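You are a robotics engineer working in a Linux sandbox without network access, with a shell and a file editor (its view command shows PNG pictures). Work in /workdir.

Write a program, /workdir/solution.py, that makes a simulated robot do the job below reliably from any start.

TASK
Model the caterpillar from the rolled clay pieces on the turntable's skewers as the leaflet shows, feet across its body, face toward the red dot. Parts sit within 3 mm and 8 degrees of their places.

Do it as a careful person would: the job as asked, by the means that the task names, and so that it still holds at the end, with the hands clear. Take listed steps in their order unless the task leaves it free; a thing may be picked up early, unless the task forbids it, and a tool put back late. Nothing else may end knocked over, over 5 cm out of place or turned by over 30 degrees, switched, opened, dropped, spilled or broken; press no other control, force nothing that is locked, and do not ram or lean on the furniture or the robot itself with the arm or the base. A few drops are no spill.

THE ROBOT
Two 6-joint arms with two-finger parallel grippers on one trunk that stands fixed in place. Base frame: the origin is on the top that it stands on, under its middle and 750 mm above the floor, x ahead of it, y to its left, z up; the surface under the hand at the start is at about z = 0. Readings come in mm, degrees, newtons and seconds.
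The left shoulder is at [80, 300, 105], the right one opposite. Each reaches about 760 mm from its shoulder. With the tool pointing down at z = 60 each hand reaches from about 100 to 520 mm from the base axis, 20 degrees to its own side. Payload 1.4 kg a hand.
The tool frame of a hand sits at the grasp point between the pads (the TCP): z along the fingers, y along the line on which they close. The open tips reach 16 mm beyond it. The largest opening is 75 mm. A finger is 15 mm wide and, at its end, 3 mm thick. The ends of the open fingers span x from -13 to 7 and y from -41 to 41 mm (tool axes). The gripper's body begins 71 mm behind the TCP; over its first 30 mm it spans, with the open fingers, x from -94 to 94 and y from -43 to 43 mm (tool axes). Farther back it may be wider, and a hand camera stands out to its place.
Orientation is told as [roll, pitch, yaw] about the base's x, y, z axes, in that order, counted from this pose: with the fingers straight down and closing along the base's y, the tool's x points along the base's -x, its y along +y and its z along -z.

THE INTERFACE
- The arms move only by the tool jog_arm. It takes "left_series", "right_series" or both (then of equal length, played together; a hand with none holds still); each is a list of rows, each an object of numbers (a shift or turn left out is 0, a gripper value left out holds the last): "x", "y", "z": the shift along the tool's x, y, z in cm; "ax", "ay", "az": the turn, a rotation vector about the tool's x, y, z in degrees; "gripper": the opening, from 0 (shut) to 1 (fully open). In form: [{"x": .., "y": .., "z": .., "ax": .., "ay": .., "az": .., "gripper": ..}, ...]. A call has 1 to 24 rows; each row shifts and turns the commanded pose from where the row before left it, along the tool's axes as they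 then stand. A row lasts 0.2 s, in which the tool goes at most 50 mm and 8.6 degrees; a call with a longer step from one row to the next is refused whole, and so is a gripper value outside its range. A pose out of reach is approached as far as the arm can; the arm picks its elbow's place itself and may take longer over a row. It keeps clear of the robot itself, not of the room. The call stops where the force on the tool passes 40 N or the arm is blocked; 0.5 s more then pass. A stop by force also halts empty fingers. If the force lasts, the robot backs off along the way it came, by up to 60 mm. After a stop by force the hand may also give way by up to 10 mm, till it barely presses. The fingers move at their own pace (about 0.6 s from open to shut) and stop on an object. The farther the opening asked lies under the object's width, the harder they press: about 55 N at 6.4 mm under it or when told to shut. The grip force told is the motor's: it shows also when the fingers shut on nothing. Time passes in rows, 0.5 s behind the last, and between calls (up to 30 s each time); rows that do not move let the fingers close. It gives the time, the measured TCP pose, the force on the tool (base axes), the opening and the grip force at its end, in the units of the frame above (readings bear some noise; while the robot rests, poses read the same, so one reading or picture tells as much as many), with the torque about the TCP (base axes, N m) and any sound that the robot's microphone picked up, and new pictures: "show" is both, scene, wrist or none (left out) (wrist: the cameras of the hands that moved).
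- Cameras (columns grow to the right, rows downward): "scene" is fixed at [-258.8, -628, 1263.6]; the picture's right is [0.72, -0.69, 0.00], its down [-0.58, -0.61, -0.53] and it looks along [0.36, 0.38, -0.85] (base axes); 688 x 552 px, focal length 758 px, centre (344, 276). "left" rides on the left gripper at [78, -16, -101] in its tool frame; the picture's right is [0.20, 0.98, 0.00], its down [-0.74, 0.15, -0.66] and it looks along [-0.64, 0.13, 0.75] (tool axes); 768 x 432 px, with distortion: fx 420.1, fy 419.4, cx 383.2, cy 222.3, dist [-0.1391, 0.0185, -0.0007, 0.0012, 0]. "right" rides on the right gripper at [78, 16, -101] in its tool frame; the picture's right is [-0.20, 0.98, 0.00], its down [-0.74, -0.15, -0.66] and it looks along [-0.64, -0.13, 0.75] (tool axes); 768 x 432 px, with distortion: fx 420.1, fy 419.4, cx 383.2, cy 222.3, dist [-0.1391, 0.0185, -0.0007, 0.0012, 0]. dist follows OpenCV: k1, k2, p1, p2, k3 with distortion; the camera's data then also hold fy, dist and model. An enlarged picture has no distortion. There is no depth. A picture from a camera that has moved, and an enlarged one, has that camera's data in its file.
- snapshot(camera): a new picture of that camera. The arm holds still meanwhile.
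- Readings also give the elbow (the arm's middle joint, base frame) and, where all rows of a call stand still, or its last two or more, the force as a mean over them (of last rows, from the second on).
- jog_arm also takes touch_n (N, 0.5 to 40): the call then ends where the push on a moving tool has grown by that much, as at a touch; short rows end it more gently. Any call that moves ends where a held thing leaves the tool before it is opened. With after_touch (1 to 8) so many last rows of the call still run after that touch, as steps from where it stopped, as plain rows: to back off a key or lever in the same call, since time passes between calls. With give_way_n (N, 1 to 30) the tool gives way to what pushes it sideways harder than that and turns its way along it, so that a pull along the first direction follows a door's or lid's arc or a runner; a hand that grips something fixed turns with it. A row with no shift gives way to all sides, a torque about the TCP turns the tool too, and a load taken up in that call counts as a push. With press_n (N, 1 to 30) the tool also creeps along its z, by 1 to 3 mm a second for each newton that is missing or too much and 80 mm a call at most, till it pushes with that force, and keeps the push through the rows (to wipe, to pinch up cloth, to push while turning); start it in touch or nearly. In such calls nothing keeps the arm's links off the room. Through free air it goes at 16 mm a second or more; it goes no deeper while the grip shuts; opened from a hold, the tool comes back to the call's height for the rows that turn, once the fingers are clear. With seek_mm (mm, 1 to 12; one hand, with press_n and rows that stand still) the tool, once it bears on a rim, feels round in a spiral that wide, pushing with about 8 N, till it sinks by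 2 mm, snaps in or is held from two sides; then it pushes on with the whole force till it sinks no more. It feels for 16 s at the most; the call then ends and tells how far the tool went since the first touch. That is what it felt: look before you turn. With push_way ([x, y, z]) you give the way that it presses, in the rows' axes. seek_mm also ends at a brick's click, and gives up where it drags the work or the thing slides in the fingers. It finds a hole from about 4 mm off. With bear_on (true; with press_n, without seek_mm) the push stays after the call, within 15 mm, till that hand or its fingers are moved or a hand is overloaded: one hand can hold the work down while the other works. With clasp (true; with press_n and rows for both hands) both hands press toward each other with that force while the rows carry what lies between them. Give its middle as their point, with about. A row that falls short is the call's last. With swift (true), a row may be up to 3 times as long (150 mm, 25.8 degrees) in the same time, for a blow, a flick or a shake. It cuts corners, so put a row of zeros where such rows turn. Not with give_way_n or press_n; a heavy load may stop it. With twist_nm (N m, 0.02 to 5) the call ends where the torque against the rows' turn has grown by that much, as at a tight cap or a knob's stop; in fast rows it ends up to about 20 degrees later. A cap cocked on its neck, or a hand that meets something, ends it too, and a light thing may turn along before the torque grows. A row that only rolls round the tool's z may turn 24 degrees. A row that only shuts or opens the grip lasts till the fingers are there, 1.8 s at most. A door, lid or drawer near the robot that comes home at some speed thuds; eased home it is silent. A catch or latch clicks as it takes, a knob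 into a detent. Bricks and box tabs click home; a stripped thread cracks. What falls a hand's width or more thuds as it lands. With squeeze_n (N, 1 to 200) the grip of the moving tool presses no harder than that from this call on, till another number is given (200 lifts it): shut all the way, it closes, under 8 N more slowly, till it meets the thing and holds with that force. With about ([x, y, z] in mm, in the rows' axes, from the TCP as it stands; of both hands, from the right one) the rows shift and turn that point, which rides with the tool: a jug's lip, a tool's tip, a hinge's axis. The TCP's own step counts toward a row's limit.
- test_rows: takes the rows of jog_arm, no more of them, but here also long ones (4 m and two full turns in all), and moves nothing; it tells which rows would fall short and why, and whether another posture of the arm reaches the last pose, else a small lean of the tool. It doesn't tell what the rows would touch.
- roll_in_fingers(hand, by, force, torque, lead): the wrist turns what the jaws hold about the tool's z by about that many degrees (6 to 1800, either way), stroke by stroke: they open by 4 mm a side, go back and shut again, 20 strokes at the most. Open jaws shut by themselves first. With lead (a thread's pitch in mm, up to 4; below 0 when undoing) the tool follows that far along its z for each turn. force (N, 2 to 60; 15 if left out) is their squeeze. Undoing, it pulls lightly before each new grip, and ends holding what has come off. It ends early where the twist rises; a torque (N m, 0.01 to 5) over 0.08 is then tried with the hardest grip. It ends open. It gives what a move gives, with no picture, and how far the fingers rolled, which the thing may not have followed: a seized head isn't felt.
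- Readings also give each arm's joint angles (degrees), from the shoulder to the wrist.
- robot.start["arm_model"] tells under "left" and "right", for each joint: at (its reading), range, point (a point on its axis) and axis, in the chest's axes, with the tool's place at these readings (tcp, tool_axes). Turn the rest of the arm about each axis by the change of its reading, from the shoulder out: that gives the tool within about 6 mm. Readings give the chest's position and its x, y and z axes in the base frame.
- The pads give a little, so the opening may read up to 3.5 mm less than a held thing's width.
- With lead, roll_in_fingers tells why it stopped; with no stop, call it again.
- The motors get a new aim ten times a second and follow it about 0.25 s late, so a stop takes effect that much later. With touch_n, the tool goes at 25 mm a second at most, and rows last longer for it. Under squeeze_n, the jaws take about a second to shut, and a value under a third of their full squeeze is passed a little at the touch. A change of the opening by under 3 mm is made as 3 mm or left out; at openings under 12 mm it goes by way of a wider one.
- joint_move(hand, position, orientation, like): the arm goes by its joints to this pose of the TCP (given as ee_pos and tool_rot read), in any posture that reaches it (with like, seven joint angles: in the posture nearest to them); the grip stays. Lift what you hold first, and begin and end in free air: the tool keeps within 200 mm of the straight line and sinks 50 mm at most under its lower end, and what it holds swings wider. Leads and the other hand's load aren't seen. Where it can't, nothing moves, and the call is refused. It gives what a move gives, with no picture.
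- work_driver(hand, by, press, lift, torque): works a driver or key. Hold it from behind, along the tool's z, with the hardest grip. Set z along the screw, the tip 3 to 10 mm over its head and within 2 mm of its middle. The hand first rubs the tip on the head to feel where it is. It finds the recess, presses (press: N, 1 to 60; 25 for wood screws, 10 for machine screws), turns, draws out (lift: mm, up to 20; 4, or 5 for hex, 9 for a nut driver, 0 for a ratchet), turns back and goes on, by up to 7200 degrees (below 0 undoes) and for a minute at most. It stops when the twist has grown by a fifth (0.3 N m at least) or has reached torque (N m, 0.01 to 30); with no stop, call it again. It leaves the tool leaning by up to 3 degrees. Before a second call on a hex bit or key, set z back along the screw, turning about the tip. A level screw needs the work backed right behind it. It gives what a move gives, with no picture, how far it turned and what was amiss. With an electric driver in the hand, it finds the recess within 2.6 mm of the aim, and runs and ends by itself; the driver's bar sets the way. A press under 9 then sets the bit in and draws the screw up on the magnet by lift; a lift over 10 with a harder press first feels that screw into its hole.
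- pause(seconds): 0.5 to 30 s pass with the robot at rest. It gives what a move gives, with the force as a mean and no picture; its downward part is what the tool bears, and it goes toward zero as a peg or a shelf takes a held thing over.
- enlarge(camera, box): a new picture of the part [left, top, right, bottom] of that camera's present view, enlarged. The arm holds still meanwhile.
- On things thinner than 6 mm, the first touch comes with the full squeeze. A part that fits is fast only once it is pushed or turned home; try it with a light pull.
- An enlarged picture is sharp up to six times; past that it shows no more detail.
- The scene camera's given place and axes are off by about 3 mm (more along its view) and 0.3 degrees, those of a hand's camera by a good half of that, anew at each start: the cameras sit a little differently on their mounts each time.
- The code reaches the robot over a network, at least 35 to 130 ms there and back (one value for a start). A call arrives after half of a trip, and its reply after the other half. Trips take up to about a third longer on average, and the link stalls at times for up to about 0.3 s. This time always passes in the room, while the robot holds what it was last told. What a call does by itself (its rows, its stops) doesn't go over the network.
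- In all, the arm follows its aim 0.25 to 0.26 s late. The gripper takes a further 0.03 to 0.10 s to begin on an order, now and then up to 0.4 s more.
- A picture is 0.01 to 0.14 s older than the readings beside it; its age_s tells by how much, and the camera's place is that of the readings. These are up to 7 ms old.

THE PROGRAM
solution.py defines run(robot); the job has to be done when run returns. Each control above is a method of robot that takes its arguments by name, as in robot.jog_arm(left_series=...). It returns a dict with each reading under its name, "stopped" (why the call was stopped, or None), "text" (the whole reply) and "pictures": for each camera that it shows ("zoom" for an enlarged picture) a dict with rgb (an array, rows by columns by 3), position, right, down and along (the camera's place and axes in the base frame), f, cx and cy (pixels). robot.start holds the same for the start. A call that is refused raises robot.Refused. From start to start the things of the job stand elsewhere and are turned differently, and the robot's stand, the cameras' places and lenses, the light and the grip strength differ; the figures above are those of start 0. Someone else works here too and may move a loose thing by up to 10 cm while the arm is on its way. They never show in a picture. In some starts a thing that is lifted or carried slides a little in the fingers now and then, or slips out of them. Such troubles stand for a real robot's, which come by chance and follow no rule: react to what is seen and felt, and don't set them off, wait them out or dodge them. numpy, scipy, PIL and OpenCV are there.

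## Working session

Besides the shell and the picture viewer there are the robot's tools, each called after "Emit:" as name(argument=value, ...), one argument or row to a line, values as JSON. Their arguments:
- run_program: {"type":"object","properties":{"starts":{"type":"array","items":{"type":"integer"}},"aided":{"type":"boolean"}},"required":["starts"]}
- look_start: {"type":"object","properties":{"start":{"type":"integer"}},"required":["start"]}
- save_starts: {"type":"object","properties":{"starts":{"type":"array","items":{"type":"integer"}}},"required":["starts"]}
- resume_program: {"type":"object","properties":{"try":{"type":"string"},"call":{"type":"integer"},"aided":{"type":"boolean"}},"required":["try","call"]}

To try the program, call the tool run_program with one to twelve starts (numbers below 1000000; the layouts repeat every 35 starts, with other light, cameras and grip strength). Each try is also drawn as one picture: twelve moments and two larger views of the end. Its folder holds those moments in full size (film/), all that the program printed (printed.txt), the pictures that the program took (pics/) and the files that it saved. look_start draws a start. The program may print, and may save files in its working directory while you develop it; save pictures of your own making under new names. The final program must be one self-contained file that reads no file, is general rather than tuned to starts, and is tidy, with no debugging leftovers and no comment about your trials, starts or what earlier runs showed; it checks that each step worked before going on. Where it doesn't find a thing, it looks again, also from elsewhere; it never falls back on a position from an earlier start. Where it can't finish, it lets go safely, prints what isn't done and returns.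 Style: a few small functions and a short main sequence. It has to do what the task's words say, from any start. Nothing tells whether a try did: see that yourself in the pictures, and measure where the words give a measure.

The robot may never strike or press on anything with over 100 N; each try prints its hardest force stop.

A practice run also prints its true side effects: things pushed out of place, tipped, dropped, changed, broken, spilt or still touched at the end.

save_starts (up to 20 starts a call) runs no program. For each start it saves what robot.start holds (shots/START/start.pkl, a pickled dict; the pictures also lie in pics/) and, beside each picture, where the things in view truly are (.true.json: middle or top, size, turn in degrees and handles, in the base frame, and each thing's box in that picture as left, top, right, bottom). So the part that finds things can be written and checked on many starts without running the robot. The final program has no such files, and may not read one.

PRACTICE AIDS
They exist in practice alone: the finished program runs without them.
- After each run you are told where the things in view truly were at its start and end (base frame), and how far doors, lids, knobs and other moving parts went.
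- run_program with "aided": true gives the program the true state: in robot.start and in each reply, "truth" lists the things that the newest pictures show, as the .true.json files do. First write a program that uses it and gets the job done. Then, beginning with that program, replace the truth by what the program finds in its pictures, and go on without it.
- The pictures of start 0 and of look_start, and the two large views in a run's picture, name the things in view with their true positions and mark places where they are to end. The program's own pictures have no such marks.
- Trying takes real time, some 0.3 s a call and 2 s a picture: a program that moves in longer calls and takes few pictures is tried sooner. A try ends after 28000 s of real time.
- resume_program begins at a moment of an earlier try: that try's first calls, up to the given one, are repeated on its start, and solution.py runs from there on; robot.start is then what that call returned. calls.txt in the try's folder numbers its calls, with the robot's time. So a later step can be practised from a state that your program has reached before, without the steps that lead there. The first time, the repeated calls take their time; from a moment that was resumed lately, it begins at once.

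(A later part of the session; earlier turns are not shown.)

Emit:
run_program(
  starts=[279,283,294,304,296,297,299,302,305,307,309,312],
  aided=false,
)

```text
start 279: the program ran to its end; ended at 456 s after 262 calls; force stops 0; side effects: none; picture: runs/065_start279/film.png
truly, at the start (base frame, mm): modelling turntable middle [376.0, -256.0, 74.0], turned -90.0 degrees; pair of clay feet middle [347.0, 43.0, 17.0], turned -167.0 degrees; grey clay ball middle [171.0, -86.0, 24.0], turned -85.0 degrees; pair of clay feet middle [98.0, 30.0, 7.0], turned 77.0 degrees; red clay ball middle [555.0, -9.0, 22.0], turned 135.0 degrees; yellow clay bobble middle [391.0, -650.0, 19.0], turned -167.0 degrees; pair of clay feet middle [326.0, 108.0, 17.0], turned -128.0 degrees; cream clay ball middle [489.0, 117.0, 29.0], turned -113.0 degrees; yellow clay bobble middle [271.0, -590.0, 19.0], turned -49.0 degrees; pair of clay feet middle [167.0, 56.0, 7.0], turned 4.0 degrees; brown clay ball middle [239.0, 78.0, 25.0], turned 47.0 degrees; yellow clay bobble middle [332.0, -631.0, 19.0], turned -21.0 degrees; blue clay collar middle [208.0, -560.0, 16.0], turned 68.0 degrees; green clay head middle [209.0, -439.0, 35.0], turned -98.0 degrees; red clay feeler middle [485.0, -524.0, 16.0], turned 34.0 degrees; red clay feeler middle [377.0, -628.0, 16.0], turned -110.0 degrees
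truly, at the end (base frame, mm): modelling turntable middle [376.0, -256.0, 74.0], turned -90.0 degrees; pair of clay feet middle [347.0, 43.0, 17.0], turned -167.0 degrees; grey clay ball middle [171.0, -86.0, 24.0], turned -85.0 degrees; pair of clay feet middle [98.0, 30.0, 7.0], turned 77.0 degrees; red clay ball middle [555.0, -9.0, 22.0], turned 135.0 degrees; yellow clay bobble middle [391.0, -650.0, 19.0], turned -167.0 degrees; pair of clay feet middle [326.0, 108.0, 17.0], turned -128.0 degrees; cream clay ball middle [489.0, 117.0, 29.0], turned -113.0 degrees; yellow clay bobble middle [271.0, -590.0, 19.0], turned -49.0 degrees; pair of clay feet middle [167.0, 56.0, 7.0], turned 4.0 degrees; brown clay ball middle [239.0, 78.0, 25.0], turned 47.0 degrees; yellow clay bobble middle [332.0, -631.0, 19.0], turned -21.0 degrees; blue clay collar middle [208.0, -560.0, 16.0], turned 68.0 degrees; green clay head middle [209.0, -439.0, 35.0], turned -98.0 degrees; red clay feeler middle [485.0, -524.0, 16.0], turned 34.0 degrees; red clay feeler middle [377.0, -628.0, 16.0], turned -110.0 degrees
too few good views of the turntable for the right arm; looking again
too few good views of the turntable for the right arm; looking again
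too few good views of the turntable for the right arm; looking again
too few good views of the turntable for the right arm; looking again
too few good views of the turntable for the right arm; looking again
Not done. Missing: ['pair of feet', 'pair of feet', 'pair of feet', 'pair of feet', 'grey ball', 'red ball', 'cream ball', 'brown ball', 'bobble', 'bobble', 'bobble', 'collar', 'head', 'feeler', 'feeler']. Not seen to sit true: [].

start 283: the program ran to its end; ended at 1257 s after 874 calls; force stops 0; side effects: none; picture: runs/065_start283/film.png
truly, at the start (base frame, mm): modelling turntable middle [376.0, -256.0, 74.0], turned -90.0 degrees; pair of clay feet middle [360.0, 48.0, 17.0], turned 155.0 degrees; grey clay ball middle [306.0, 284.0, 25.0], turned 9.0 degrees; pair of clay feet middle [204.0, 140.0, 17.0], turned 118.0 degrees; red clay ball middle [481.0, 107.0, 32.0], turned 162.0 degrees; yellow clay bobble middle [319.0, -471.0, 19.0], turned -77.0 degrees; pair of clay feet middle [190.0, 39.0, 15.0], turned -78.0 degrees; cream clay ball middle [65.0, -48.0, 19.0], turned 60.0 degrees; yellow clay bobble middle [431.0, -558.0, 19.0], turned 177.0 degrees; pair of clay feet middle [283.0, -58.0, 17.0], turned 53.0 degrees; brown clay ball middle [507.0, 5.0, 25.0], turned 101.0 degrees; yellow clay bobble middle [313.0, -606.0, 19.0], turned -171.0 degrees; blue clay collar middle [197.0, -167.0, 16.0], turned -148.0 degrees; green clay head middle [120.0, -514.0, 24.0], turned 24.0 degrees; red clay feeler middle [387.0, -564.0, 16.0], turned 70.0 degrees; red clay feeler middle [381.0, -642.0, 16.0], turned -128.0 degrees
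truly, at the end (base frame, mm): modelling turntable middle [376.0, -256.0, 74.0], turned -90.0 degrees; pair of clay feet middle [372.0, -198.0, 53.0], turned 90.0 degrees; grey clay ball middle [372.0, -197.0, 83.0], turned 84.0 degrees; pair of clay feet middle [368.0, -331.0, 53.0], turned 91.0 degrees; red clay ball middle [382.0, -248.0, 81.0], turned 150.0 degrees; yellow clay bobble middle [368.0, -331.0, 99.0], turned 29.0 degrees; pair of clay feet middle [378.0, -293.0, 53.0], turned 90.0 degrees; cream clay ball middle [378.0, -292.0, 78.0], turned -50.0 degrees; yellow clay bobble middle [378.0, -293.0, 105.0], turned 163.0 degrees; pair of clay feet middle [382.0, -248.0, 53.0], turned 95.0 degrees; brown clay ball middle [368.0, -331.0, 74.0], turned -165.0 degrees; yellow clay bobble middle [382.0, -248.0, 112.0], turned -156.0 degrees; blue clay collar middle [372.0, -197.0, 112.0], turned -67.0 degrees; green clay head middle [372.0, -198.0, 143.0], turned -91.0 degrees; red clay feeler middle [372.0, -210.0, 174.0], turned 164.0 degrees; red clay feeler middle [371.0, -185.0, 174.0], turned 164.0 degrees
The caterpillar is done.

start 294: the program ran to its end; ended at 1233 s after 869 calls; force stops 0; side effects: none; picture: runs/065_start294/film.png
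truly, at the start (base frame, mm): modelling turntable middle [376.0, -256.0, 74.0], turned -90.0 degrees; pair of clay feet middle [180.0, -45.0, 10.0], turned 85.0 degrees; grey clay ball middle [554.0, 64.0, 24.0], turned 5.0 degrees; pair of clay feet middle [455.0, -26.0, 17.0], turned -150.0 degrees; red clay ball middle [350.0, 139.0, 32.0], turned 23.0 degrees; yellow clay bobble middle [263.0, -593.0, 19.0], turned 37.0 degrees; pair of clay feet middle [99.0, -71.0, 7.0], turned -115.0 degrees; cream clay ball middle [341.0, 57.0, 29.0], turned -65.0 degrees; yellow clay bobble middle [362.0, -675.0, 9.0], turned -49.0 degrees; pair of clay feet middle [214.0, 123.0, 17.0], turned 180.0 degrees; brown clay ball middle [279.0, 139.0, 25.0], turned 109.0 degrees; yellow clay bobble middle [199.0, -467.0, 19.0], turned -125.0 degrees; blue clay collar middle [404.0, -566.0, 16.0], turned -24.0 degrees; green clay head middle [436.0, -472.0, 35.0], turned -139.0 degrees; red clay feeler middle [312.0, -426.0, 16.0], turned -46.0 degrees; red clay feeler middle [452.0, -584.0, 16.0], turned 96.0 degrees
truly, at the end (base frame, mm): modelling turntable middle [376.0, -256.0, 74.0], turned -90.0 degrees; pair of clay feet middle [368.0, -331.0, 53.0], turned 87.0 degrees; grey clay ball middle [371.0, -198.0, 83.0], turned -54.0 degrees; pair of clay feet middle [372.0, -198.0, 53.0], turned -89.0 degrees; red clay ball middle [381.0, -247.0, 81.0], turned -7.0 degrees; yellow clay bobble middle [378.0, -293.0, 105.0], turned -4.0 degrees; pair of clay feet middle [378.0, -293.0, 53.0], turned 91.0 degrees; cream clay ball middle [378.0, -292.0, 78.0], turned -162.0 degrees; yellow clay bobble middle [381.0, -248.0, 112.0], turned -17.0 degrees; pair of clay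 feet middle [382.0, -248.0, 53.0], turned -93.0 degrees; brown clay ball middle [368.0, -330.0, 74.0], turned 24.0 degrees; yellow clay bobble middle [367.0, -331.0, 99.0], turned 177.0 degrees; blue clay collar middle [371.0, -198.0, 112.0], turned -56.0 degrees; green clay head middle [371.0, -198.0, 143.0], turned -89.0 degrees; red clay feeler middle [371.0, -210.0, 174.0], turned -14.0 degrees; red clay feeler middle [370.0, -186.0, 174.0], turned -13.0 degrees
no hand can get at the feeler; looking again
The caterpillar is done.

start 304: the program ran to its end; ended at 1711 s after 1285 calls; force stops 0; side effects: none; picture: runs/065_start304/film.png
truly, at the start (base frame, mm): modelling turntable middle [376.0, -256.0, 74.0], turned -90.0 degrees; pair of clay feet middle [344.0, 151.0, 14.0], turned 158.0 degrees; grey clay ball middle [288.0, 81.0, 34.0], turned 132.0 degrees; pair of clay feet middle [455.0, 131.0, 17.0], turned 158.0 degrees; red clay ball middle [176.0, 2.0, 22.0], turned -46.0 degrees; yellow clay bobble middle [456.0, -423.0, 19.0], turned 20.0 degrees; pair of clay feet middle [279.0, 181.0, 7.0], turned -51.0 degrees; cream clay ball middle [431.0, -42.0, 29.0], turned -120.0 degrees; yellow clay bobble middle [304.0, -655.0, 19.0], turned 95.0 degrees; pair of clay feet middle [241.0, -87.0, 17.0], turned 76.0 degrees; brown clay ball middle [405.0, 139.0, 25.0], turned -73.0 degrees; yellow clay bobble middle [266.0, -470.0, 19.0], turned 160.0 degrees; blue clay collar middle [191.0, -415.0, 13.0], turned 119.0 degrees; green clay head middle [329.0, -592.0, 35.0], turned 61.0 degrees; red clay feeler middle [476.0, -543.0, 16.0], turned -90.0 degrees; red clay feeler middle [188.0, -569.0, 11.0], turned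 -127.0 degrees
truly, at the end (base frame, mm): modelling turntable middle [376.0, -256.0, 74.0], turned -90.0 degrees; pair of clay feet middle [368.0, -331.0, 53.0], turned 90.0 degrees; grey clay ball middle [372.0, -198.0, 83.0], turned 39.0 degrees; pair of clay feet middle [377.0, -293.0, 53.0], turned 87.0 degrees; red clay ball middle [382.0, -247.0, 81.0], turned -96.0 degrees; yellow clay bobble middle [368.0, -331.0, 99.0], turned 8.0 degrees; pair of clay feet middle [382.0, -248.0, 53.0], turned -90.0 degrees; cream clay ball middle [378.0, -293.0, 78.0], turned -154.0 degrees; yellow clay bobble middle [382.0, -247.0, 112.0], turned 140.0 degrees; pair of clay feet middle [372.0, -198.0, 53.0], turned 90.0 degrees; brown clay ball middle [368.0, -331.0, 74.0], turned 6.0 degrees; yellow clay bobble middle [378.0, -293.0, 105.0], turned -18.0 degrees; blue clay collar middle [371.0, -198.0, 112.0], turned 3.0 degrees; green clay head middle [372.0, -197.0, 143.0], turned -88.0 degrees; red clay feeler middle [373.0, -209.0, 174.0], turned -48.0 degrees; red clay feeler middle [370.0, -186.0, 174.0], turned -52.0 degrees
the fingers missed the pair of feet; looking again
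the fingers missed the pair of feet; looking again
The caterpillar is done.

start 296: the program ran to its end; ended at 1274 s after 863 calls; force stops 0; side effects: none; picture: runs/065_start296/film.png
truly, at the start (base frame, mm): modelling turntable middle [376.0, -106.0, 74.0], turned -90.0 degrees; pair of clay feet middle [435.0, 111.0, 17.0], turned 110.0 degrees; grey clay ball middle [337.0, 154.0, 34.0], turned 87.0 degrees; pair of clay feet middle [202.0, 67.0, 17.0], turned 176.0 degrees; red clay ball middle [376.0, 261.0, 32.0], turned -173.0 degrees; yellow clay bobble middle [228.0, -443.0, 19.0], turned -14.0 degrees; pair of clay feet middle [301.0, 263.0, 17.0], turned -72.0 degrees; cream clay ball middle [233.0, 290.0, 29.0], turned 91.0 degrees; yellow clay bobble middle [406.0, -529.0, 9.0], turned 55.0 degrees; pair of clay feet middle [209.0, 221.0, 17.0], turned 59.0 degrees; brown clay ball middle [546.0, 167.0, 15.0], turned 106.0 degrees; yellow clay bobble middle [222.0, -387.0, 19.0], turned 33.0 degrees; blue clay collar middle [295.0, -462.0, 16.0], turned -68.0 degrees; green clay head middle [282.0, -316.0, 35.0], turned -156.0 degrees; red clay feeler middle [205.0, -307.0, 15.0], turned -72.0 degrees; caterpillar ware board middle [356.0, -106.0, 12.0], turned -90.0 degrees
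truly, at the end (base frame, mm): modelling turntable middle [376.0, -106.0, 74.0], turned -90.0 degrees; pair of clay feet middle [372.0, -48.0, 53.0], turned 90.0 degrees; grey clay ball middle [371.0, -48.0, 83.0], turned 74.0 degrees; pair of clay feet middle [367.0, -181.0, 53.0], turned -90.0 degrees; red clay ball middle [382.0, -98.0, 81.0], turned 111.0 degrees; yellow clay bobble middle [377.0, -143.0, 105.0], turned -14.0 degrees; pair of clay feet middle [382.0, -97.0, 53.0], turned -91.0 degrees; cream clay ball middle [378.0, -142.0, 78.0], turned 169.0 degrees; yellow clay bobble middle [382.0, -97.0, 112.0], turned 99.0 degrees; pair of clay feet middle [378.0, -143.0, 53.0], turned 91.0 degrees; brown clay ball middle [368.0, -181.0, 74.0], turned -123.0 degrees; blue clay collar middle [371.0, -48.0, 112.0], turned -66.0 degrees; green clay head middle [372.0, -48.0, 143.0], turned -86.0 degrees; red clay feeler middle [372.0, -35.0, 174.0], turned -172.0 degrees; red clay feeler middle [372.0, -61.0, 174.0], turned -118.0 degrees
the collar has slipped; looking again
The caterpillar is done.

start 297: the program ran to its end; ended at 1609 s after 1108 calls; force stops 0; side effects: none; picture: runs/065_start297/film.png
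truly, at the start (base frame, mm): modelling turntable middle [376.0, 44.0, 74.0], turned -90.0 degrees; pair of clay feet middle [467.0, 234.0, 17.0], turned -94.0 degrees; grey clay ball middle [202.0, 247.0, 34.0], turned -75.0 degrees; pair of clay feet middle [510.0, 280.0, 17.0], turned 95.0 degrees; red clay ball middle [428.0, 409.0, 32.0], turned 174.0 degrees; yellow clay bobble middle [210.0, -327.0, 19.0], turned 134.0 degrees; pair of clay feet middle [191.0, 129.0, 14.0], turned -137.0 degrees; cream clay ball middle [291.0, 308.0, 29.0], turned -69.0 degrees; yellow clay bobble middle [295.0, -327.0, 19.0], turned -77.0 degrees; pair of clay feet middle [358.0, 317.0, 17.0], turned 162.0 degrees; brown clay ball middle [205.0, 397.0, 25.0], turned -48.0 degrees; yellow clay bobble middle [357.0, -348.0, 19.0], turned -163.0 degrees; blue clay collar middle [197.0, -154.0, 16.0], turned 36.0 degrees; red clay feeler middle [525.0, -243.0, 6.0], turned 9.0 degrees; caterpillar ware board middle [356.0, 44.0, 12.0], turned -90.0 degrees; caterpillar leaflet middle [628.0, 39.0, 133.0], turned -89.0 degrees
truly, at the end (base frame, mm): modelling turntable middle [376.0, 44.0, 74.0], turned -90.0 degrees; pair of clay feet middle [372.0, 102.0, 53.0], turned -90.0 degrees; grey clay ball middle [372.0, 103.0, 83.0], turned 168.0 degrees; pair of clay feet middle [378.0, 7.0, 53.0], turned 91.0 degrees; red clay ball middle [382.0, 51.0, 81.0], turned 123.0 degrees; yellow clay bobble middle [382.0, 52.0, 112.0], turned -153.0 degrees; pair of clay feet middle [368.0, -32.0, 53.0], turned 94.0 degrees; cream clay ball middle [378.0, 8.0, 78.0], turned -132.0 degrees; yellow clay bobble middle [377.0, 7.0, 105.0], turned -124.0 degrees; pair of clay feet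 middle [382.0, 52.0, 53.0], turned 90.0 degrees; brown clay ball middle [368.0, -30.0, 74.0], turned -114.0 degrees; yellow clay bobble middle [368.0, -31.0, 99.0], turned -136.0 degrees; blue clay collar middle [372.0, 103.0, 112.0], turned 119.0 degrees; green clay head middle [372.0, 103.0, 143.0], turned -92.0 degrees; red clay feeler middle [370.0, 114.0, 174.0], turned -108.0 degrees; red clay feeler middle [372.0, 91.0, 174.0], turned 0.0 degrees
the fingers missed the feeler; looking again
the right arm falls short; looking again
The caterpillar is done.

start 299: the program ran to its end; ended at 1368 s after 920 calls; force stops 0; side effects: none; picture: runs/065_start299/film.png
truly, at the start (base frame, mm): modelling turntable middle [371.0, -15.0, 74.0], turned -90.0 degrees; pair of clay feet middle [350.0, 208.0, 17.0], turned -125.0 degrees; grey clay ball middle [250.0, 414.0, 24.0], turned -155.0 degrees; pair of clay feet middle [357.0, 394.0, 13.0], turned -43.0 degrees; red clay ball middle [439.0, 306.0, 32.0], turned -11.0 degrees; yellow clay bobble middle [427.0, -227.0, 19.0], turned 9.0 degrees; pair of clay feet middle [640.0, 230.0, 7.0], turned 70.0 degrees; cream clay ball middle [283.0, 295.0, 29.0], turned 106.0 degrees; yellow clay bobble middle [195.0, -289.0, 19.0], turned -46.0 degrees; pair of clay feet middle [188.0, 401.0, 12.0], turned -151.0 degrees; brown clay ball middle [436.0, 362.0, 25.0], turned -2.0 degrees; yellow clay bobble middle [157.0, -238.0, 9.0], turned -116.0 degrees; blue clay collar middle [416.0, -172.0, 16.0], turned -85.0 degrees; green clay head middle [480.0, -310.0, 35.0], turned -112.0 degrees; red clay feeler middle [405.0, -367.0, 16.0], turned 73.0 degrees; red clay feeler middle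 [410.0, -324.0, 16.0], turned -92.0 degrees
truly, at the end (base frame, mm): modelling turntable middle [371.0, -15.0, 74.0], turned -90.0 degrees; pair of clay feet middle [367.0, 43.0, 53.0], turned -91.0 degrees; grey clay ball middle [367.0, 43.0, 83.0], turned 144.0 degrees; pair of clay feet middle [372.0, -53.0, 53.0], turned -90.0 degrees; red clay ball middle [376.0, -7.0, 81.0], turned -61.0 degrees; yellow clay bobble middle [362.0, -90.0, 99.0], turned -18.0 degrees; pair of clay feet middle [362.0, -91.0, 53.0], turned 87.0 degrees; cream clay ball middle [373.0, -52.0, 78.0], turned 75.0 degrees; yellow clay bobble middle [372.0, -52.0, 105.0], turned -48.0 degrees; pair of clay feet middle [377.0, -7.0, 53.0], turned 90.0 degrees; brown clay ball middle [362.0, -90.0, 74.0], turned -74.0 degrees; yellow clay bobble middle [376.0, -7.0, 112.0], turned 0.0 degrees; blue clay collar middle [367.0, 43.0, 112.0], turned -30.0 degrees; green clay head middle [367.0, 43.0, 143.0], turned -90.0 degrees; red clay feeler middle [368.0, 31.0, 174.0], turned -58.0 degrees; red clay feeler middle [368.0, 55.0, 174.0], turned -111.0 degrees
the pair of feet does not lie as it did; looking again
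the fingers missed the pair of feet; looking again
The caterpillar is done.

start 302: the program ran to its end; ended at 1318 s after 923 calls; force stops 0; side effects: none; picture: runs/065_start302/film.png
truly, at the start (base frame, mm): modelling turntable middle [376.0, 44.0, 74.0], turned -90.0 degrees; pair of clay feet middle [241.0, 290.0, 17.0], turned 4.0 degrees; grey clay ball middle [474.0, 409.0, 34.0], turned -17.0 degrees; pair of clay feet middle [350.0, 329.0, 17.0], turned 153.0 degrees; red clay ball middle [367.0, 441.0, 32.0], turned 142.0 degrees; pair of clay feet middle [380.0, 544.0, 7.0], turned 18.0 degrees; cream clay ball middle [430.0, 269.0, 29.0], turned 60.0 degrees; yellow clay bobble middle [201.0, -328.0, 19.0], turned 85.0 degrees; pair of clay feet middle [568.0, 335.0, 7.0], turned 96.0 degrees; brown clay ball middle [131.0, 240.0, 15.0], turned -83.0 degrees; yellow clay bobble middle [225.0, -273.0, 19.0], turned -123.0 degrees; blue clay collar middle [448.0, -272.0, 16.0], turned 8.0 degrees; green clay head middle [174.0, -59.0, 25.0], turned -125.0 degrees; red clay feeler middle [454.0, -165.0, 16.0], turned -149.0 degrees; red clay feeler middle [355.0, -176.0, 16.0], turned -76.0 degrees; caterpillar ware board middle [356.0, 44.0, 12.0], turned -90.0 degrees
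truly, at the end (base frame, mm): modelling turntable middle [376.0, 44.0, 74.0], turned -90.0 degrees; pair of clay feet middle [382.0, 52.0, 53.0], turned 94.0 degrees; grey clay ball middle [372.0, 102.0, 83.0], turned -10.0 degrees; pair of clay feet middle [372.0, 102.0, 53.0], turned 92.0 degrees; red clay ball middle [382.0, 53.0, 81.0], turned 76.0 degrees; yellow clay bobble middle [382.0, 53.0, 112.0], turned 58.0 degrees; pair of clay feet middle [377.0, 7.0, 53.0], turned -90.0 degrees; cream clay ball middle [378.0, 8.0, 78.0], turned 10.0 degrees; yellow clay bobble middle [378.0, 7.0, 105.0], turned -63.0 degrees; pair of clay feet middle [368.0, -31.0, 53.0], turned 92.0 degrees; brown clay ball middle [368.0, -30.0, 74.0], turned -67.0 degrees; yellow clay bobble middle [367.0, -31.0, 99.0], turned -170.0 degrees; blue clay collar middle [371.0, 102.0, 112.0], turned 67.0 degrees; green clay head middle [371.0, 102.0, 143.0], turned -91.0 degrees; red clay feeler middle [371.0, 91.0, 174.0], turned 18.0 degrees; red clay feeler middle [371.0, 115.0, 174.0], turned 146.0 degrees
the right arm stopped: stopped in row 10 (right hand): the held thing left the tool; the commanded pose is now the measured one; looking again
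the fingers missed the feeler; looking again
The caterpillar is done.

start 305: the program ran to its end; ended at 1757 s after 1291 calls; force stops 0; side effects: none; picture: runs/065_start305/film.png
truly, at the start (base frame, mm): modelling turntable middle [375.0, -41.0, 74.0], turned -90.0 degrees; pair of clay feet middle [480.0, 212.0, 17.0], turned -5.0 degrees; grey clay ball middle [202.0, 208.0, 34.0], turned -25.0 degrees; pair of clay feet middle [204.0, -71.0, 17.0], turned -73.0 degrees; red clay ball middle [302.0, 350.0, 32.0], turned 114.0 degrees; yellow clay bobble middle [458.0, -234.0, 19.0], turned 30.0 degrees; pair of clay feet middle [220.0, 348.0, 17.0], turned 64.0 degrees; cream clay ball middle [360.0, 258.0, 29.0], turned 7.0 degrees; yellow clay bobble middle [288.0, -278.0, 19.0], turned -109.0 degrees; pair of clay feet middle [355.0, 341.0, 17.0], turned -8.0 degrees; brown clay ball middle [108.0, 89.0, 17.0], turned 86.0 degrees; yellow clay bobble middle [398.0, -222.0, 19.0], turned -2.0 degrees; blue clay collar middle [249.0, -381.0, 16.0], turned 55.0 degrees; green clay head middle [174.0, -246.0, 25.0], turned 92.0 degrees; red clay feeler middle [206.0, -396.0, 16.0], turned -135.0 degrees; red clay feeler middle [327.0, -374.0, 16.0], turned 68.0 degrees
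truly, at the end (base frame, mm): modelling turntable middle [375.0, -41.0, 74.0], turned -90.0 degrees; pair of clay feet middle [371.0, 18.0, 53.0], turned 89.0 degrees; grey clay ball middle [371.0, 17.0, 83.0], turned -61.0 degrees; pair of clay feet middle [367.0, -116.0, 53.0], turned 91.0 degrees; red clay ball middle [381.0, -32.0, 81.0], turned 39.0 degrees; yellow clay bobble middle [376.0, -77.0, 105.0], turned -72.0 degrees; pair of clay feet middle [381.0, -33.0, 53.0], turned -90.0 degrees; cream clay ball middle [377.0, -77.0, 78.0], turned -143.0 degrees; yellow clay bobble middle [367.0, -116.0, 99.0], turned -167.0 degrees; pair of clay feet middle [377.0, -78.0, 53.0], turned -89.0 degrees; brown clay ball middle [367.0, -116.0, 74.0], turned 169.0 degrees; yellow clay bobble middle [381.0, -32.0, 112.0], turned 149.0 degrees; blue clay collar middle [370.0, 18.0, 112.0], turned -164.0 degrees; green clay head middle [370.0, 17.0, 143.0], turned -91.0 degrees; red clay feeler middle [369.0, 29.0, 174.0], turned 71.0 degrees; red clay feeler middle [371.0, 5.0, 174.0], turned -163.0 degrees
The caterpillar is done.

start 307: the program ran to its end; ended at 1383 s after 953 calls; force stops 0; side effects: none; picture: runs/065_start307/film.png
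truly, at the start (base frame, mm): modelling turntable middle [376.0, -56.0, 74.0], turned -90.0 degrees; pair of clay feet middle [211.0, -95.0, 17.0], turned -33.0 degrees; grey clay ball middle [539.0, 185.0, 24.0], turned 19.0 degrees; pair of clay feet middle [205.0, 386.0, 7.0], turned -145.0 degrees; red clay ball middle [210.0, 177.0, 32.0], turned 93.0 degrees; yellow clay bobble middle [375.0, -485.0, 9.0], turned 38.0 degrees; pair of clay feet middle [428.0, 337.0, 17.0], turned 133.0 degrees; cream clay ball middle [433.0, 260.0, 29.0], turned -5.0 degrees; yellow clay bobble middle [295.0, -367.0, 19.0], turned -111.0 degrees; pair of clay feet middle [288.0, 152.0, 17.0], turned -148.0 degrees; brown clay ball middle [212.0, 233.0, 25.0], turned 89.0 degrees; yellow clay bobble middle [417.0, -253.0, 19.0], turned 19.0 degrees; blue clay collar middle [287.0, -264.0, 16.0], turned -83.0 degrees; green clay head middle [267.0, -441.0, 35.0], turned 132.0 degrees; red clay feeler middle [217.0, -422.0, 16.0], turned -118.0 degrees; red clay feeler middle [401.0, -386.0, 16.0], turned 24.0 degrees
truly, at the end (base frame, mm): modelling turntable middle [376.0, -56.0, 74.0], turned -90.0 degrees; pair of clay feet middle [377.0, -93.0, 53.0], turned -90.0 degrees; grey clay ball middle [372.0, 2.0, 83.0], turned 23.0 degrees; pair of clay feet middle [368.0, -131.0, 53.0], turned 90.0 degrees; red clay ball middle [382.0, -47.0, 81.0], turned 41.0 degrees; yellow clay bobble middle [382.0, -48.0, 112.0], turned 126.0 degrees; pair of clay feet middle [382.0, -48.0, 53.0], turned 89.0 degrees; cream clay ball middle [377.0, -93.0, 78.0], turned -55.0 degrees; yellow clay bobble middle [377.0, -93.0, 105.0], turned -22.0 degrees; pair of clay feet middle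 [372.0, 2.0, 53.0], turned -90.0 degrees; brown clay ball middle [367.0, -131.0, 74.0], turned 64.0 degrees; yellow clay bobble middle [367.0, -131.0, 99.0], turned -12.0 degrees; blue clay collar middle [372.0, 2.0, 112.0], turned 13.0 degrees; green clay head middle [372.0, 3.0, 143.0], turned -90.0 degrees; red clay feeler middle [371.0, -9.0, 174.0], turned 143.0 degrees; red clay feeler middle [372.0, 14.0, 174.0], turned 54.0 degrees
The caterpillar is done.

start 309: the program ran to its end; ended at 1277 s after 925 calls; force stops 0; side effects: none; picture: runs/065_start309/film.png
truly, at the start (base frame, mm): modelling turntable middle [376.0, 44.0, 74.0], turned -90.0 degrees; pair of clay feet middle [387.0, 436.0, 17.0], turned 68.0 degrees; grey clay ball middle [292.0, 327.0, 34.0], turned 19.0 degrees; pair of clay feet middle [186.0, 102.0, 14.0], turned -97.0 degrees; red clay ball middle [446.0, 411.0, 32.0], turned -142.0 degrees; yellow clay bobble middle [180.0, -117.0, 9.0], turned -132.0 degrees; pair of clay feet middle [454.0, 308.0, 17.0], turned 122.0 degrees; cream clay ball middle [199.0, 361.0, 29.0], turned -12.0 degrees; yellow clay bobble middle [292.0, -231.0, 19.0], turned -71.0 degrees; pair of clay feet middle [407.0, 499.0, 7.0], turned -13.0 degrees; brown clay ball middle [263.0, 471.0, 15.0], turned -24.0 degrees; yellow clay bobble middle [330.0, -309.0, 19.0], turned -154.0 degrees; green clay head middle [485.0, -216.0, 35.0], turned -92.0 degrees; red clay feeler middle [288.0, -323.0, 16.0], turned 31.0 degrees; red clay feeler middle [421.0, -334.0, 16.0], turned -44.0 degrees; caterpillar ware board middle [356.0, 44.0, 12.0], turned -90.0 degrees
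truly, at the end (base frame, mm): modelling turntable middle [376.0, 44.0, 74.0], turned -90.0 degrees; pair of clay feet middle [382.0, 53.0, 53.0], turned 90.0 degrees; grey clay ball middle [371.0, 103.0, 83.0], turned -46.0 degrees; red clay ball middle [382.0, 52.0, 81.0], turned 131.0 degrees; yellow clay bobble middle [382.0, 53.0, 112.0], turned -117.0 degrees; pair of clay feet middle [371.0, 102.0, 53.0], turned 92.0 degrees; cream clay ball middle [377.0, 8.0, 78.0], turned -87.0 degrees; yellow clay bobble middle [378.0, 7.0, 105.0], turned 23.0 degrees; pair of clay feet middle [368.0, -31.0, 53.0], turned -90.0 degrees; blue clay collar middle [372.0, 103.0, 112.0], turned -66.0 degrees; green clay head middle [371.0, 103.0, 143.0], turned -92.0 degrees; red clay feeler middle [370.0, 91.0, 174.0], turned 21.0 degrees; red clay feeler middle [372.0, 115.0, 174.0], turned -108.0 degrees
the left arm stopped: stopped in row 7 (left hand): the held thing left the tool; the commanded pose is now the measured one; looking again
The caterpillar is done.

start 312: the program ran to its end; ended at 1618 s after 1131 calls; force stops 0; side effects: none; picture: runs/065_start312/film.png
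truly, at the start (base frame, mm): modelling turntable middle [376.0, -56.0, 74.0], turned -90.0 degrees; grey clay ball middle [487.0, 314.0, 34.0], turned -112.0 degrees; pair of clay feet middle [388.0, 130.0, 17.0], turned 173.0 degrees; red clay ball middle [333.0, 376.0, 22.0], turned -54.0 degrees; yellow clay bobble middle [172.0, 18.0, 9.0], turned 95.0 degrees; pair of clay feet middle [245.0, 107.0, 17.0], turned -116.0 degrees; cream clay ball middle [210.0, 155.0, 29.0], turned -87.0 degrees; yellow clay bobble middle [425.0, -473.0, 9.0], turned -175.0 degrees; pair of clay feet middle [412.0, 247.0, 17.0], turned -81.0 degrees; brown clay ball middle [350.0, 266.0, 25.0], turned -11.0 degrees; yellow clay bobble middle [488.0, -292.0, 19.0], turned 28.0 degrees; blue clay collar middle [229.0, -313.0, 16.0], turned 82.0 degrees; green clay head middle [451.0, -246.0, 35.0], turned -90.0 degrees; red clay feeler middle [224.0, -416.0, 16.0], turned -9.0 degrees; red clay feeler middle [280.0, -270.0, 16.0], turned -163.0 degrees; caterpillar ware board middle [356.0, -56.0, 12.0], turned -90.0 degrees
truly, at the end (base frame, mm): modelling turntable middle [376.0, -56.0, 74.0], turned -90.0 degrees; pair of clay feet middle [372.0, 3.0, 53.0], turned -89.0 degrees; grey clay ball middle [372.0, 2.0, 83.0], turned -176.0 degrees; pair of clay feet middle [368.0, -131.0, 53.0], turned -90.0 degrees; red clay ball middle [382.0, -48.0, 81.0], turned 154.0 degrees; yellow clay bobble middle [378.0, -93.0, 105.0], turned -23.0 degrees; pair of clay feet middle [382.0, -49.0, 53.0], turned -89.0 degrees; cream clay ball middle [378.0, -92.0, 78.0], turned 174.0 degrees; yellow clay bobble middle [381.0, -48.0, 112.0], turned -54.0 degrees; pair of clay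 feet middle [378.0, -92.0, 53.0], turned -90.0 degrees; brown clay ball middle [368.0, -131.0, 74.0], turned -46.0 degrees; yellow clay bobble middle [368.0, -131.0, 99.0], turned 46.0 degrees; blue clay collar middle [371.0, 2.0, 112.0], turned -168.0 degrees; green clay head middle [371.0, 2.0, 143.0], turned -91.0 degrees; red clay feeler middle [371.0, 14.0, 174.0], turned 39.0 degrees; red clay feeler middle [372.0, -9.0, 174.0], turned 13.0 degrees
no hand can get at the feeler; looking again
no hand can get at the feeler; looking again
The caterpillar is done.
```

```bash
cd /workdir && md5sum solution.py final_v5.py && ls src dev && cat src/g_survey.py
```

```text
3a4c24f6ef7179371cade134fe846665  solution.py
3a4c24f6ef7179371cade134fe846665  final_v5.py
dev:
b.sh
data.py
end.py
feel.py
ins.py
kin.py
late.py
lib.py
montage.py
nud.py
off.py
r.sh
r1.py
s.py
shapefit.py
sheet.py
sub.py
t.sh
vis.py

src:
a_geo.py
b_vision.py
c_models.py
d_arm.py
e_room.py
f_find.py
g_survey.py
h_plan.py
i_task.py
y_dev.py


# ---------------------------------------------------------------- surveying the table

def whiteness(picture):
    return cv2.GaussianBlur(np.float32(picture.rgb.min(-1)) / 255, (0, 0), 2)


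def woodiness(picture):
    return np.float32(np.exp(-(norm(picture.tints - WOOD) / 0.25) ** 2))


def locate(pictures, face, shade, middle, spread):
    """The level pose (x, y, z, yaw), within a spread round a middle, where a flat face most stands out by its shade."""
    corners = face.points[cv2.convexHull(np.float32(face.points[:, :2]), returnPoints=False)[:, 0]]
    rim = np.linspace(corners, np.roll(corners, 1, 0), 8, False).swapaxes(0, 1).reshape(-1, 3)
    rim, centre = rim[::len(rim) // 32], corners.mean(0)
    pairs = np.vstack([centre + (rim - centre) * (1 + side * band) for side in (-1, 1) for band in (0.03, 0.1, 0.25)])
    shades = []
    for picture in pictures:
        height, width = picture.rgb.shape[:2]
        rays = picture.rays(grid(np.arange(0, height, 4), np.arange(0, width, 4))[:, ::-1])
        shown = np.uint8(picture.shows(picture.pose[:3, 3] + 250 * rays)).reshape(-1, (width + 3) // 4)
        shades.append(np.where(cv2.resize(cv2.erode(shown, None), (width, height)), shade(picture), np.nan))
    bounds = np.subtract(middle, spread), np.add(middle, spread)
    tried = DICE.uniform(*bounds, (2500, 4))
    for step in (30, 15, 8, 4, 2, 0):
        poses = pose(tried[:, :3]) @ turn(Z, tried[:, 3])
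        seen = [sample(image, picture.pixels(apply(poses, pairs))) for picture, image in zip(pictures, shades)]
        order = np.argsort(-np.nansum(np.subtract(*np.split(np.array(seen), 2, -1)), (0, 2)))
        tried = DICE.normal(np.repeat(tried[order[:10]], 30, 0), step * np.array([1, 1, 0, 0.25])).clip(*bounds)
    return poses[order[0]]


def spot_turntable(room, picture):
    disc = locate([picture], TURNTABLE[0], whiteness, [375, -50, TURNTABLE_TOP, 0], [225, 450, 0, 0])
    disc = Fit([picture], TURNTABLE[:1], disc, [20, 4], (20, 12, 8, 5)).pose
    turned, dot = disc @ turn(Z, np.arange(0, 360, 3)), (TURNTABLE[1].points[::8] + 2 * DOT) / 3
    redness = sample(picture.lab, picture.pixels(apply(turned, dot)))[..., 1].mean(1)
    return Fit([picture], room.model(), turned[redness.argmax()], [20, 6])


def find_turntable(room, arm):
    for yaw in (-35, -15, -55, 5, 45, 25, -75):
        room.travel(arm, overlook(arm, yaw))
        fit = spot_turntable(room, arm.look())
        if fit.quality > 0.65 and fit.hits.sum() > 150 and fit.hits[fit.numbers == 1].sum() > 7:
            return fit
    raise Trouble(f'the {arm.side} camera finds no turntable')


def level(T):
    return pose([T[0, 3], T[1, 3], TURNTABLE_TOP]) @ turn(Z, np.degrees(np.arctan2(T[1, 0], T[0, 0])))


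def varied_views(room, arm, count):
    """Postures that differ widely and show the turntable, in an order that keeps the way short."""
    options = [room.viewpoints(arm, apply(room.turntable, 20 * Z), distance) for distance in (270, 340, 410)]
    postures, costs = map(np.concatenate, zip(*options))
    postures, costs = postures[costs < costs.min() + 7], costs[costs < costs.min() + 7]
    chosen = [arm.joints()]
    for _ in range(count):
        novelty = np.min([norm((postures - q) * [1, 1, 1, 1.5, 1.2, 0.6]) for q in chosen], 0)
        chosen.append(postures[np.argmax(novelty - 4 * costs)])
    del chosen[0]
    while chosen:
        yield chosen.pop(np.argmin([abs(q - arm.joints()).max() for q in chosen]))


def calibrate(room, arm):
    """Learn from views of the turntable how the arm's readings and its camera's colours are off."""
    arm.forget()
    fit = find_turntable(room, arm)
    if room.turntable is None:
        room.turntable = level(fit.pose)
        under = room.turntable[:3, 3] * [1, 1, 0]
        room.board, room.leaflet = pose(under - 30 * X), pose(under + 140 * X)  # kept clear of till they are found
    arm.learn(fit, room.turntable)
    wood, tints = apply(room.turntable, lathe([(140, BOARD_TOP - TURNTABLE_TOP)])), []
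    for q in varied_views(room, arm, 8):
        room.travel(arm, q)
        picture = arm.look()
        fit = max((Fit([picture], room.model(), slide(picture, TURNTABLE, room.turntable, reach), [20, 6])
                   for reach in (15, 45)), key=lambda fit: fit.score)
        if fit.quality > 0.65 and arm.learn(fit, room.turntable):
            tints.append(sample(picture.tints, picture.pixels(wood[room.sees(picture, wood)])))
    if len(tints) < 6:
        raise Trouble(f'too few good views of the turntable for the {arm.side} arm')
    arm.cast = np.median(np.vstack(tints), 0) - WOOD


def disc_scores(picture, kind, centres):
    """How much a round thing of the kind's size and tint shows at each of the centres."""
    scores, radius = np.zeros(len(centres)), 19 if kind is COLLAR else kind.beads[0, 3]
    slack = 0.08 + norm(kind.tint[:2]) / 6
    likely = norm(sample(picture.tints, picture.pixels(centres)) - kind.tint) < 0.2 + slack
    sights = unit(picture.pose[:3, 3] - centres[likely])
    middles, spokes = rims(picture, centres[likely], unit(sights + 5 * Z) if kind is COLLAR else sights)
    edge = np.sort(rim_contrast(picture.lab, middles, spokes, radius, 1.9), 1)[:, :8].mean(1)
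    off_tint = np.sort(norm(sample(picture.tints, middles + spokes * 0.65 * radius) - kind.tint), 1)[:, 8]
    scores[likely] = edge - 2 * (off_tint - slack).clip(min=0) - 0.2 * off_tint
    return scores


def spot_parts(room, picture):
    """The loose parts that seem to show in a picture."""
    eye, xs, ys = picture.pose[:3, 3], np.arange(0, 760, 2.0), np.arange(-800, 700, 2.0)
    floor, parts = grid(xs, ys, [0.0]), []
    pixels = picture.pixels(floor)
    in_view = (norm(floor - eye) < 700) & ((pixels > 0) & (pixels < picture.rgb.shape[1::-1])).all(1)
    floor[in_view, 2] = room.floor(floor[in_view])
    model = np.vstack([carry(room.turntable, SKEWER_BEADS)] + [part.beads() for part in room.built_parts()])
    for kind in KINDS:
        centres, scores = floor + min(kind.foot, kind.beads[0, 3]) * Z, np.zeros(len(floor), np.float32)
        scores[in_view] = disc_scores(picture, kind, centres[in_view]).clip(min=0)
        scores = scores.reshape(len(xs), -1)
        if kind is FEET:
            discs, toes = cv2.dilate(scores, None), np.rint(lathe([(8.75, 0)], count=36)[:18, :2]).astype(int)
            pairs = np.max([np.minimum(np.roll(discs, toe, (0, 1)), np.roll(discs, -toe, (0, 1))) for toe in toes], 0)
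            scores = 0.7 * pairs + 0.5 * np.minimum(scores, 2 * pairs)
        peaks = np.flatnonzero((scores > 0.3) & (scores == cv2.dilate(scores, np.ones((9, 9)))))
        peaks = peaks[room.sees(picture, centres[peaks] + 3 * Z)
                      & (norm(centres[peaks, None] - model[:, :3]) > model[:, 3] + 0.6 * kind.beads[0, 3]).all(1)
                      & (LEAFLET_SOLID.distance(apply(inv(room.leaflet), centres[peaks])) > 0.7 * kind.girth)
                      & (norm(np.cross(unit(centres[peaks] - eye), apply(room.turntable, DOT) - eye)) > 8)]
        parts += [Part(kind, pose(centres[i]), scores.flat[i] - norm(centres[i] - eye) / 5000) for i in peaks]
    return parts


def best_parts(room, parts):
    """The likeliest of some sightings: no two on one spot, and no doubtful ones beyond the number yet to be used."""
    held, kept = [arm.load for arm in room.arms if arm.load], []
    for part in sorted(parts, key=lambda part: -part.score):
        needed, had = (sum(p.kind is part.kind for p in some) for some in (SEATS, [*kept, *held, *room.built]))
        apart = all(norm(part.pose[:2, 3] - p.pose[:2, 3]) > 0.6 * (part.kind.girth + p.kind.girth) for p in kept)
        if apart and (had < needed or part.score > 0.52):
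            kept.append(part)
    return kept


def notice(room, picture):
    """Bring the list of loose parts, and of places not yet seen, up to date with a picture."""
    eye, spotted = picture.pose[:3, 3], spot_parts(room, picture)

    def outdated(part):
        place = part.pose[:3, 3]
        if part.examined() and any(p.kind is part.kind and norm(p.pose[:2, 3] - place[:2]) < 8 for p in spotted):
            return False
        return (norm(eye - place) < 350 and angle(eye - place, Z) < 40
                and room.sees(picture, lathe([(part.kind.girth, 3)], place, 8)).all())

    room.loose = best_parts(room, [part for part in room.loose if not outdated(part)] + spotted)
    seen = np.all([room.sees(picture, room.unseen + way) for way in lathe([(25, 0)], count=4)], 0)
    room.unseen = room.unseen[~seen | (norm(room.unseen - eye) > 550)]


def place_furniture(room, pictures):
    """Find the board under the turntable and the leaflet behind it."""
    flat, (x, y) = [9, 9, 0.01, 0.01, 0.01, 2], room.turntable[:2, 3]
    board = locate(pictures, BOARD[0], woodiness, [x, y, 0, 0], [110, 150, 0, 45])
    room.board = Fit(pictures, BOARD, board, flat, (12, 8, 6, 4)).pose
    pictures = [picture.behind([TURNTABLE_SOLID], room.turntable) for picture in pictures]
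    leaflet = locate(pictures, LEAFLET[0], whiteness, [room.board[0, 3] + 220, y, 0, 0], [80, 150, 0, 15])
    room.leaflet = Fit(pictures, LEAFLET, leaflet, flat, (16, 12, 8, 6)).pose


def survey(room):
    """Find the turntable again, sweep both cameras over the table and note afresh what lies where."""
    seen, pictures = level(find_turntable(room, room.busy).pose), []
    if np.greater(gap(seen, room.turntable), (5, 2)).any():
        room.turntable = seen
    for arm in sorted(room.arms, key=lambda arm: arm is not room.busy):
        for yaw in (-70, -35, 0, 35, 70):
            room.travel(arm, overlook(arm, yaw))
            pictures.append(arm.look())
    place_furniture(room, pictures)
    room.loose = [Part(part.kind, part.pose, 0.45) for part in room.loose if part.score > 0.8]
    room.unseen = grid(np.arange(40, 700, 30), np.arange(-730, 560, 30), [20])
    room.unseen[:, 2] += room.floor(room.unseen).astype(int)
    for picture in pictures:
        notice(room, picture)


def search(room):
    """Look closely at the next of the places that have not been seen well."""
    nearby = norm(room.unseen[:, None] - room.unseen) < 100
    point = room.unseen[np.argmax(nearby.sum(1) - norm(room.unseen - room.turntable[:3, 3]) / 15)]
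    room.unseen = room.unseen[norm(room.unseen - point) > 50]
    with suppress(OutOfReach):
        notice(room, room.view(point, (300, 400)).look())
```

```bash
cd /workdir && cat runs/065_start279/printed.txt; ls runs/065_start279/pics | head -80; cat /tmp/tt.py; cat dev/sheet.py
```

```text
too few good views of the turntable for the right arm; looking again
too few good views of the turntable for the right arm; looking again
too few good views of the turntable for the right arm; looking again
too few good views of the turntable for the right arm; looking again
too few good views of the turntable for the right arm; looking again
Not done. Missing: ['pair of feet', 'pair of feet', 'pair of feet', 'pair of feet', 'grey ball', 'red ball', 'cream ball', 'brown ball', 'bobble', 'bobble', 'bobble', 'collar', 'head', 'feeler', 'feeler']. Not seen to sit true: [].
000_left.json
000_left.png
000_right.json
000_right.png
000_scene.json
000_scene.png
011_zoom.json
011_zoom.png
013_zoom.json
013_zoom.png
015_zoom.json
015_zoom.png
018_zoom.json
018_zoom.png
020_zoom.json
020_zoom.png
022_zoom.json
022_zoom.png
025_zoom.json
025_zoom.png
029_zoom.json
029_zoom.png
031_zoom.json
031_zoom.png
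037_zoom.json
037_zoom.png
040_zoom.json
040_zoom.png
042_zoom.json
042_zoom.png
045_zoom.json
045_zoom.png
047_zoom.json
047_zoom.png
049_zoom.json
049_zoom.png
052_zoom.json
052_zoom.png
054_zoom.json
054_zoom.png
056_zoom.json
056_zoom.png
059_zoom.json
059_zoom.png
063_zoom.json
063_zoom.png
065_zoom.json
065_zoom.png
076_zoom.json
076_zoom.png
078_zoom.json
078_zoom.png
080_zoom.json
080_zoom.png
082_zoom.json
082_zoom.png
085_zoom.json
085_zoom.png
087_zoom.json
087_zoom.png
089_zoom.json
089_zoom.png
092_zoom.json
092_zoom.png
096_zoom.json
096_zoom.png
102_zoom.json
102_zoom.png
104_zoom.json
104_zoom.png
106_zoom.json
106_zoom.png
108_zoom.json
108_zoom.png
111_zoom.json
111_zoom.png
113_zoom.json
113_zoom.png
115_zoom.json
115_zoom.png
exec(open('/workdir/dev/lib.py').read())
room=fake(14);room.turntable=pose([376,-256,46])@turn(Z,-90)
for run,ns in (('064_start259',(11,39,41,46,51,86,88,93,98,151,153,158,162)),):
  for n in ns:
    j=json.load(open(f'/workdir/runs/{run}/pics/{n:03d}_zoom.json'));j['rgb']=cv2.imread(f'/workdir/runs/{run}/pics/{n:03d}_zoom.png')[:,:,::-1].copy()
    arm=room.arms[n>30];eye=camera_pose(j);pic=Picture(j,eye,[(hand_shapes(75),eye@inv(arm.given_mount))],0)
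    for k in range(2):
        f=spot_turntable(room,pic);print(n,f'q{f.quality:.2f}',f.hits.sum(),f.hits[f.numbers==1].sum(),(f.numbers==1).sum(),untwist(inv(room.turntable)@f.pose).round(1))
import sys,glob,cv2,json,numpy as np
d=glob.glob(f'/workdir/runs/{sys.argv[1]}')[0];a,b=int(sys.argv[2]),int(sys.argv[3]);lo=float(sys.argv[4]) if len(sys.argv)>4 else 600;cols=int(sys.argv[5]) if len(sys.argv)>5 else 8
num=lambda p:int(p.split('/')[-1].split('_')[0])
P=[p for p in sorted(glob.glob(d+'/pics/*_zoom.png'),key=num) if a<=num(p)<=b and json.load(open(p[:-3]+'json'))['f']>lo]
w=1860//cols;h=w*9//16;ims=[cv2.resize(cv2.imread(p),(w,h),interpolation=cv2.INTER_AREA) for p in P]
for im,p in zip(ims,P): cv2.putText(im,str(num(p)),(3,14),0,.5,(255,0,0),2)
ims+=[np.zeros((h,w,3),np.uint8)]*(-len(ims)%cols)
cv2.imwrite('/workdir/viz/m.png',np.vstack([np.hstack(ims[i:i+cols]) for i in range(0,len(ims),cols)]));print(len(P))
```

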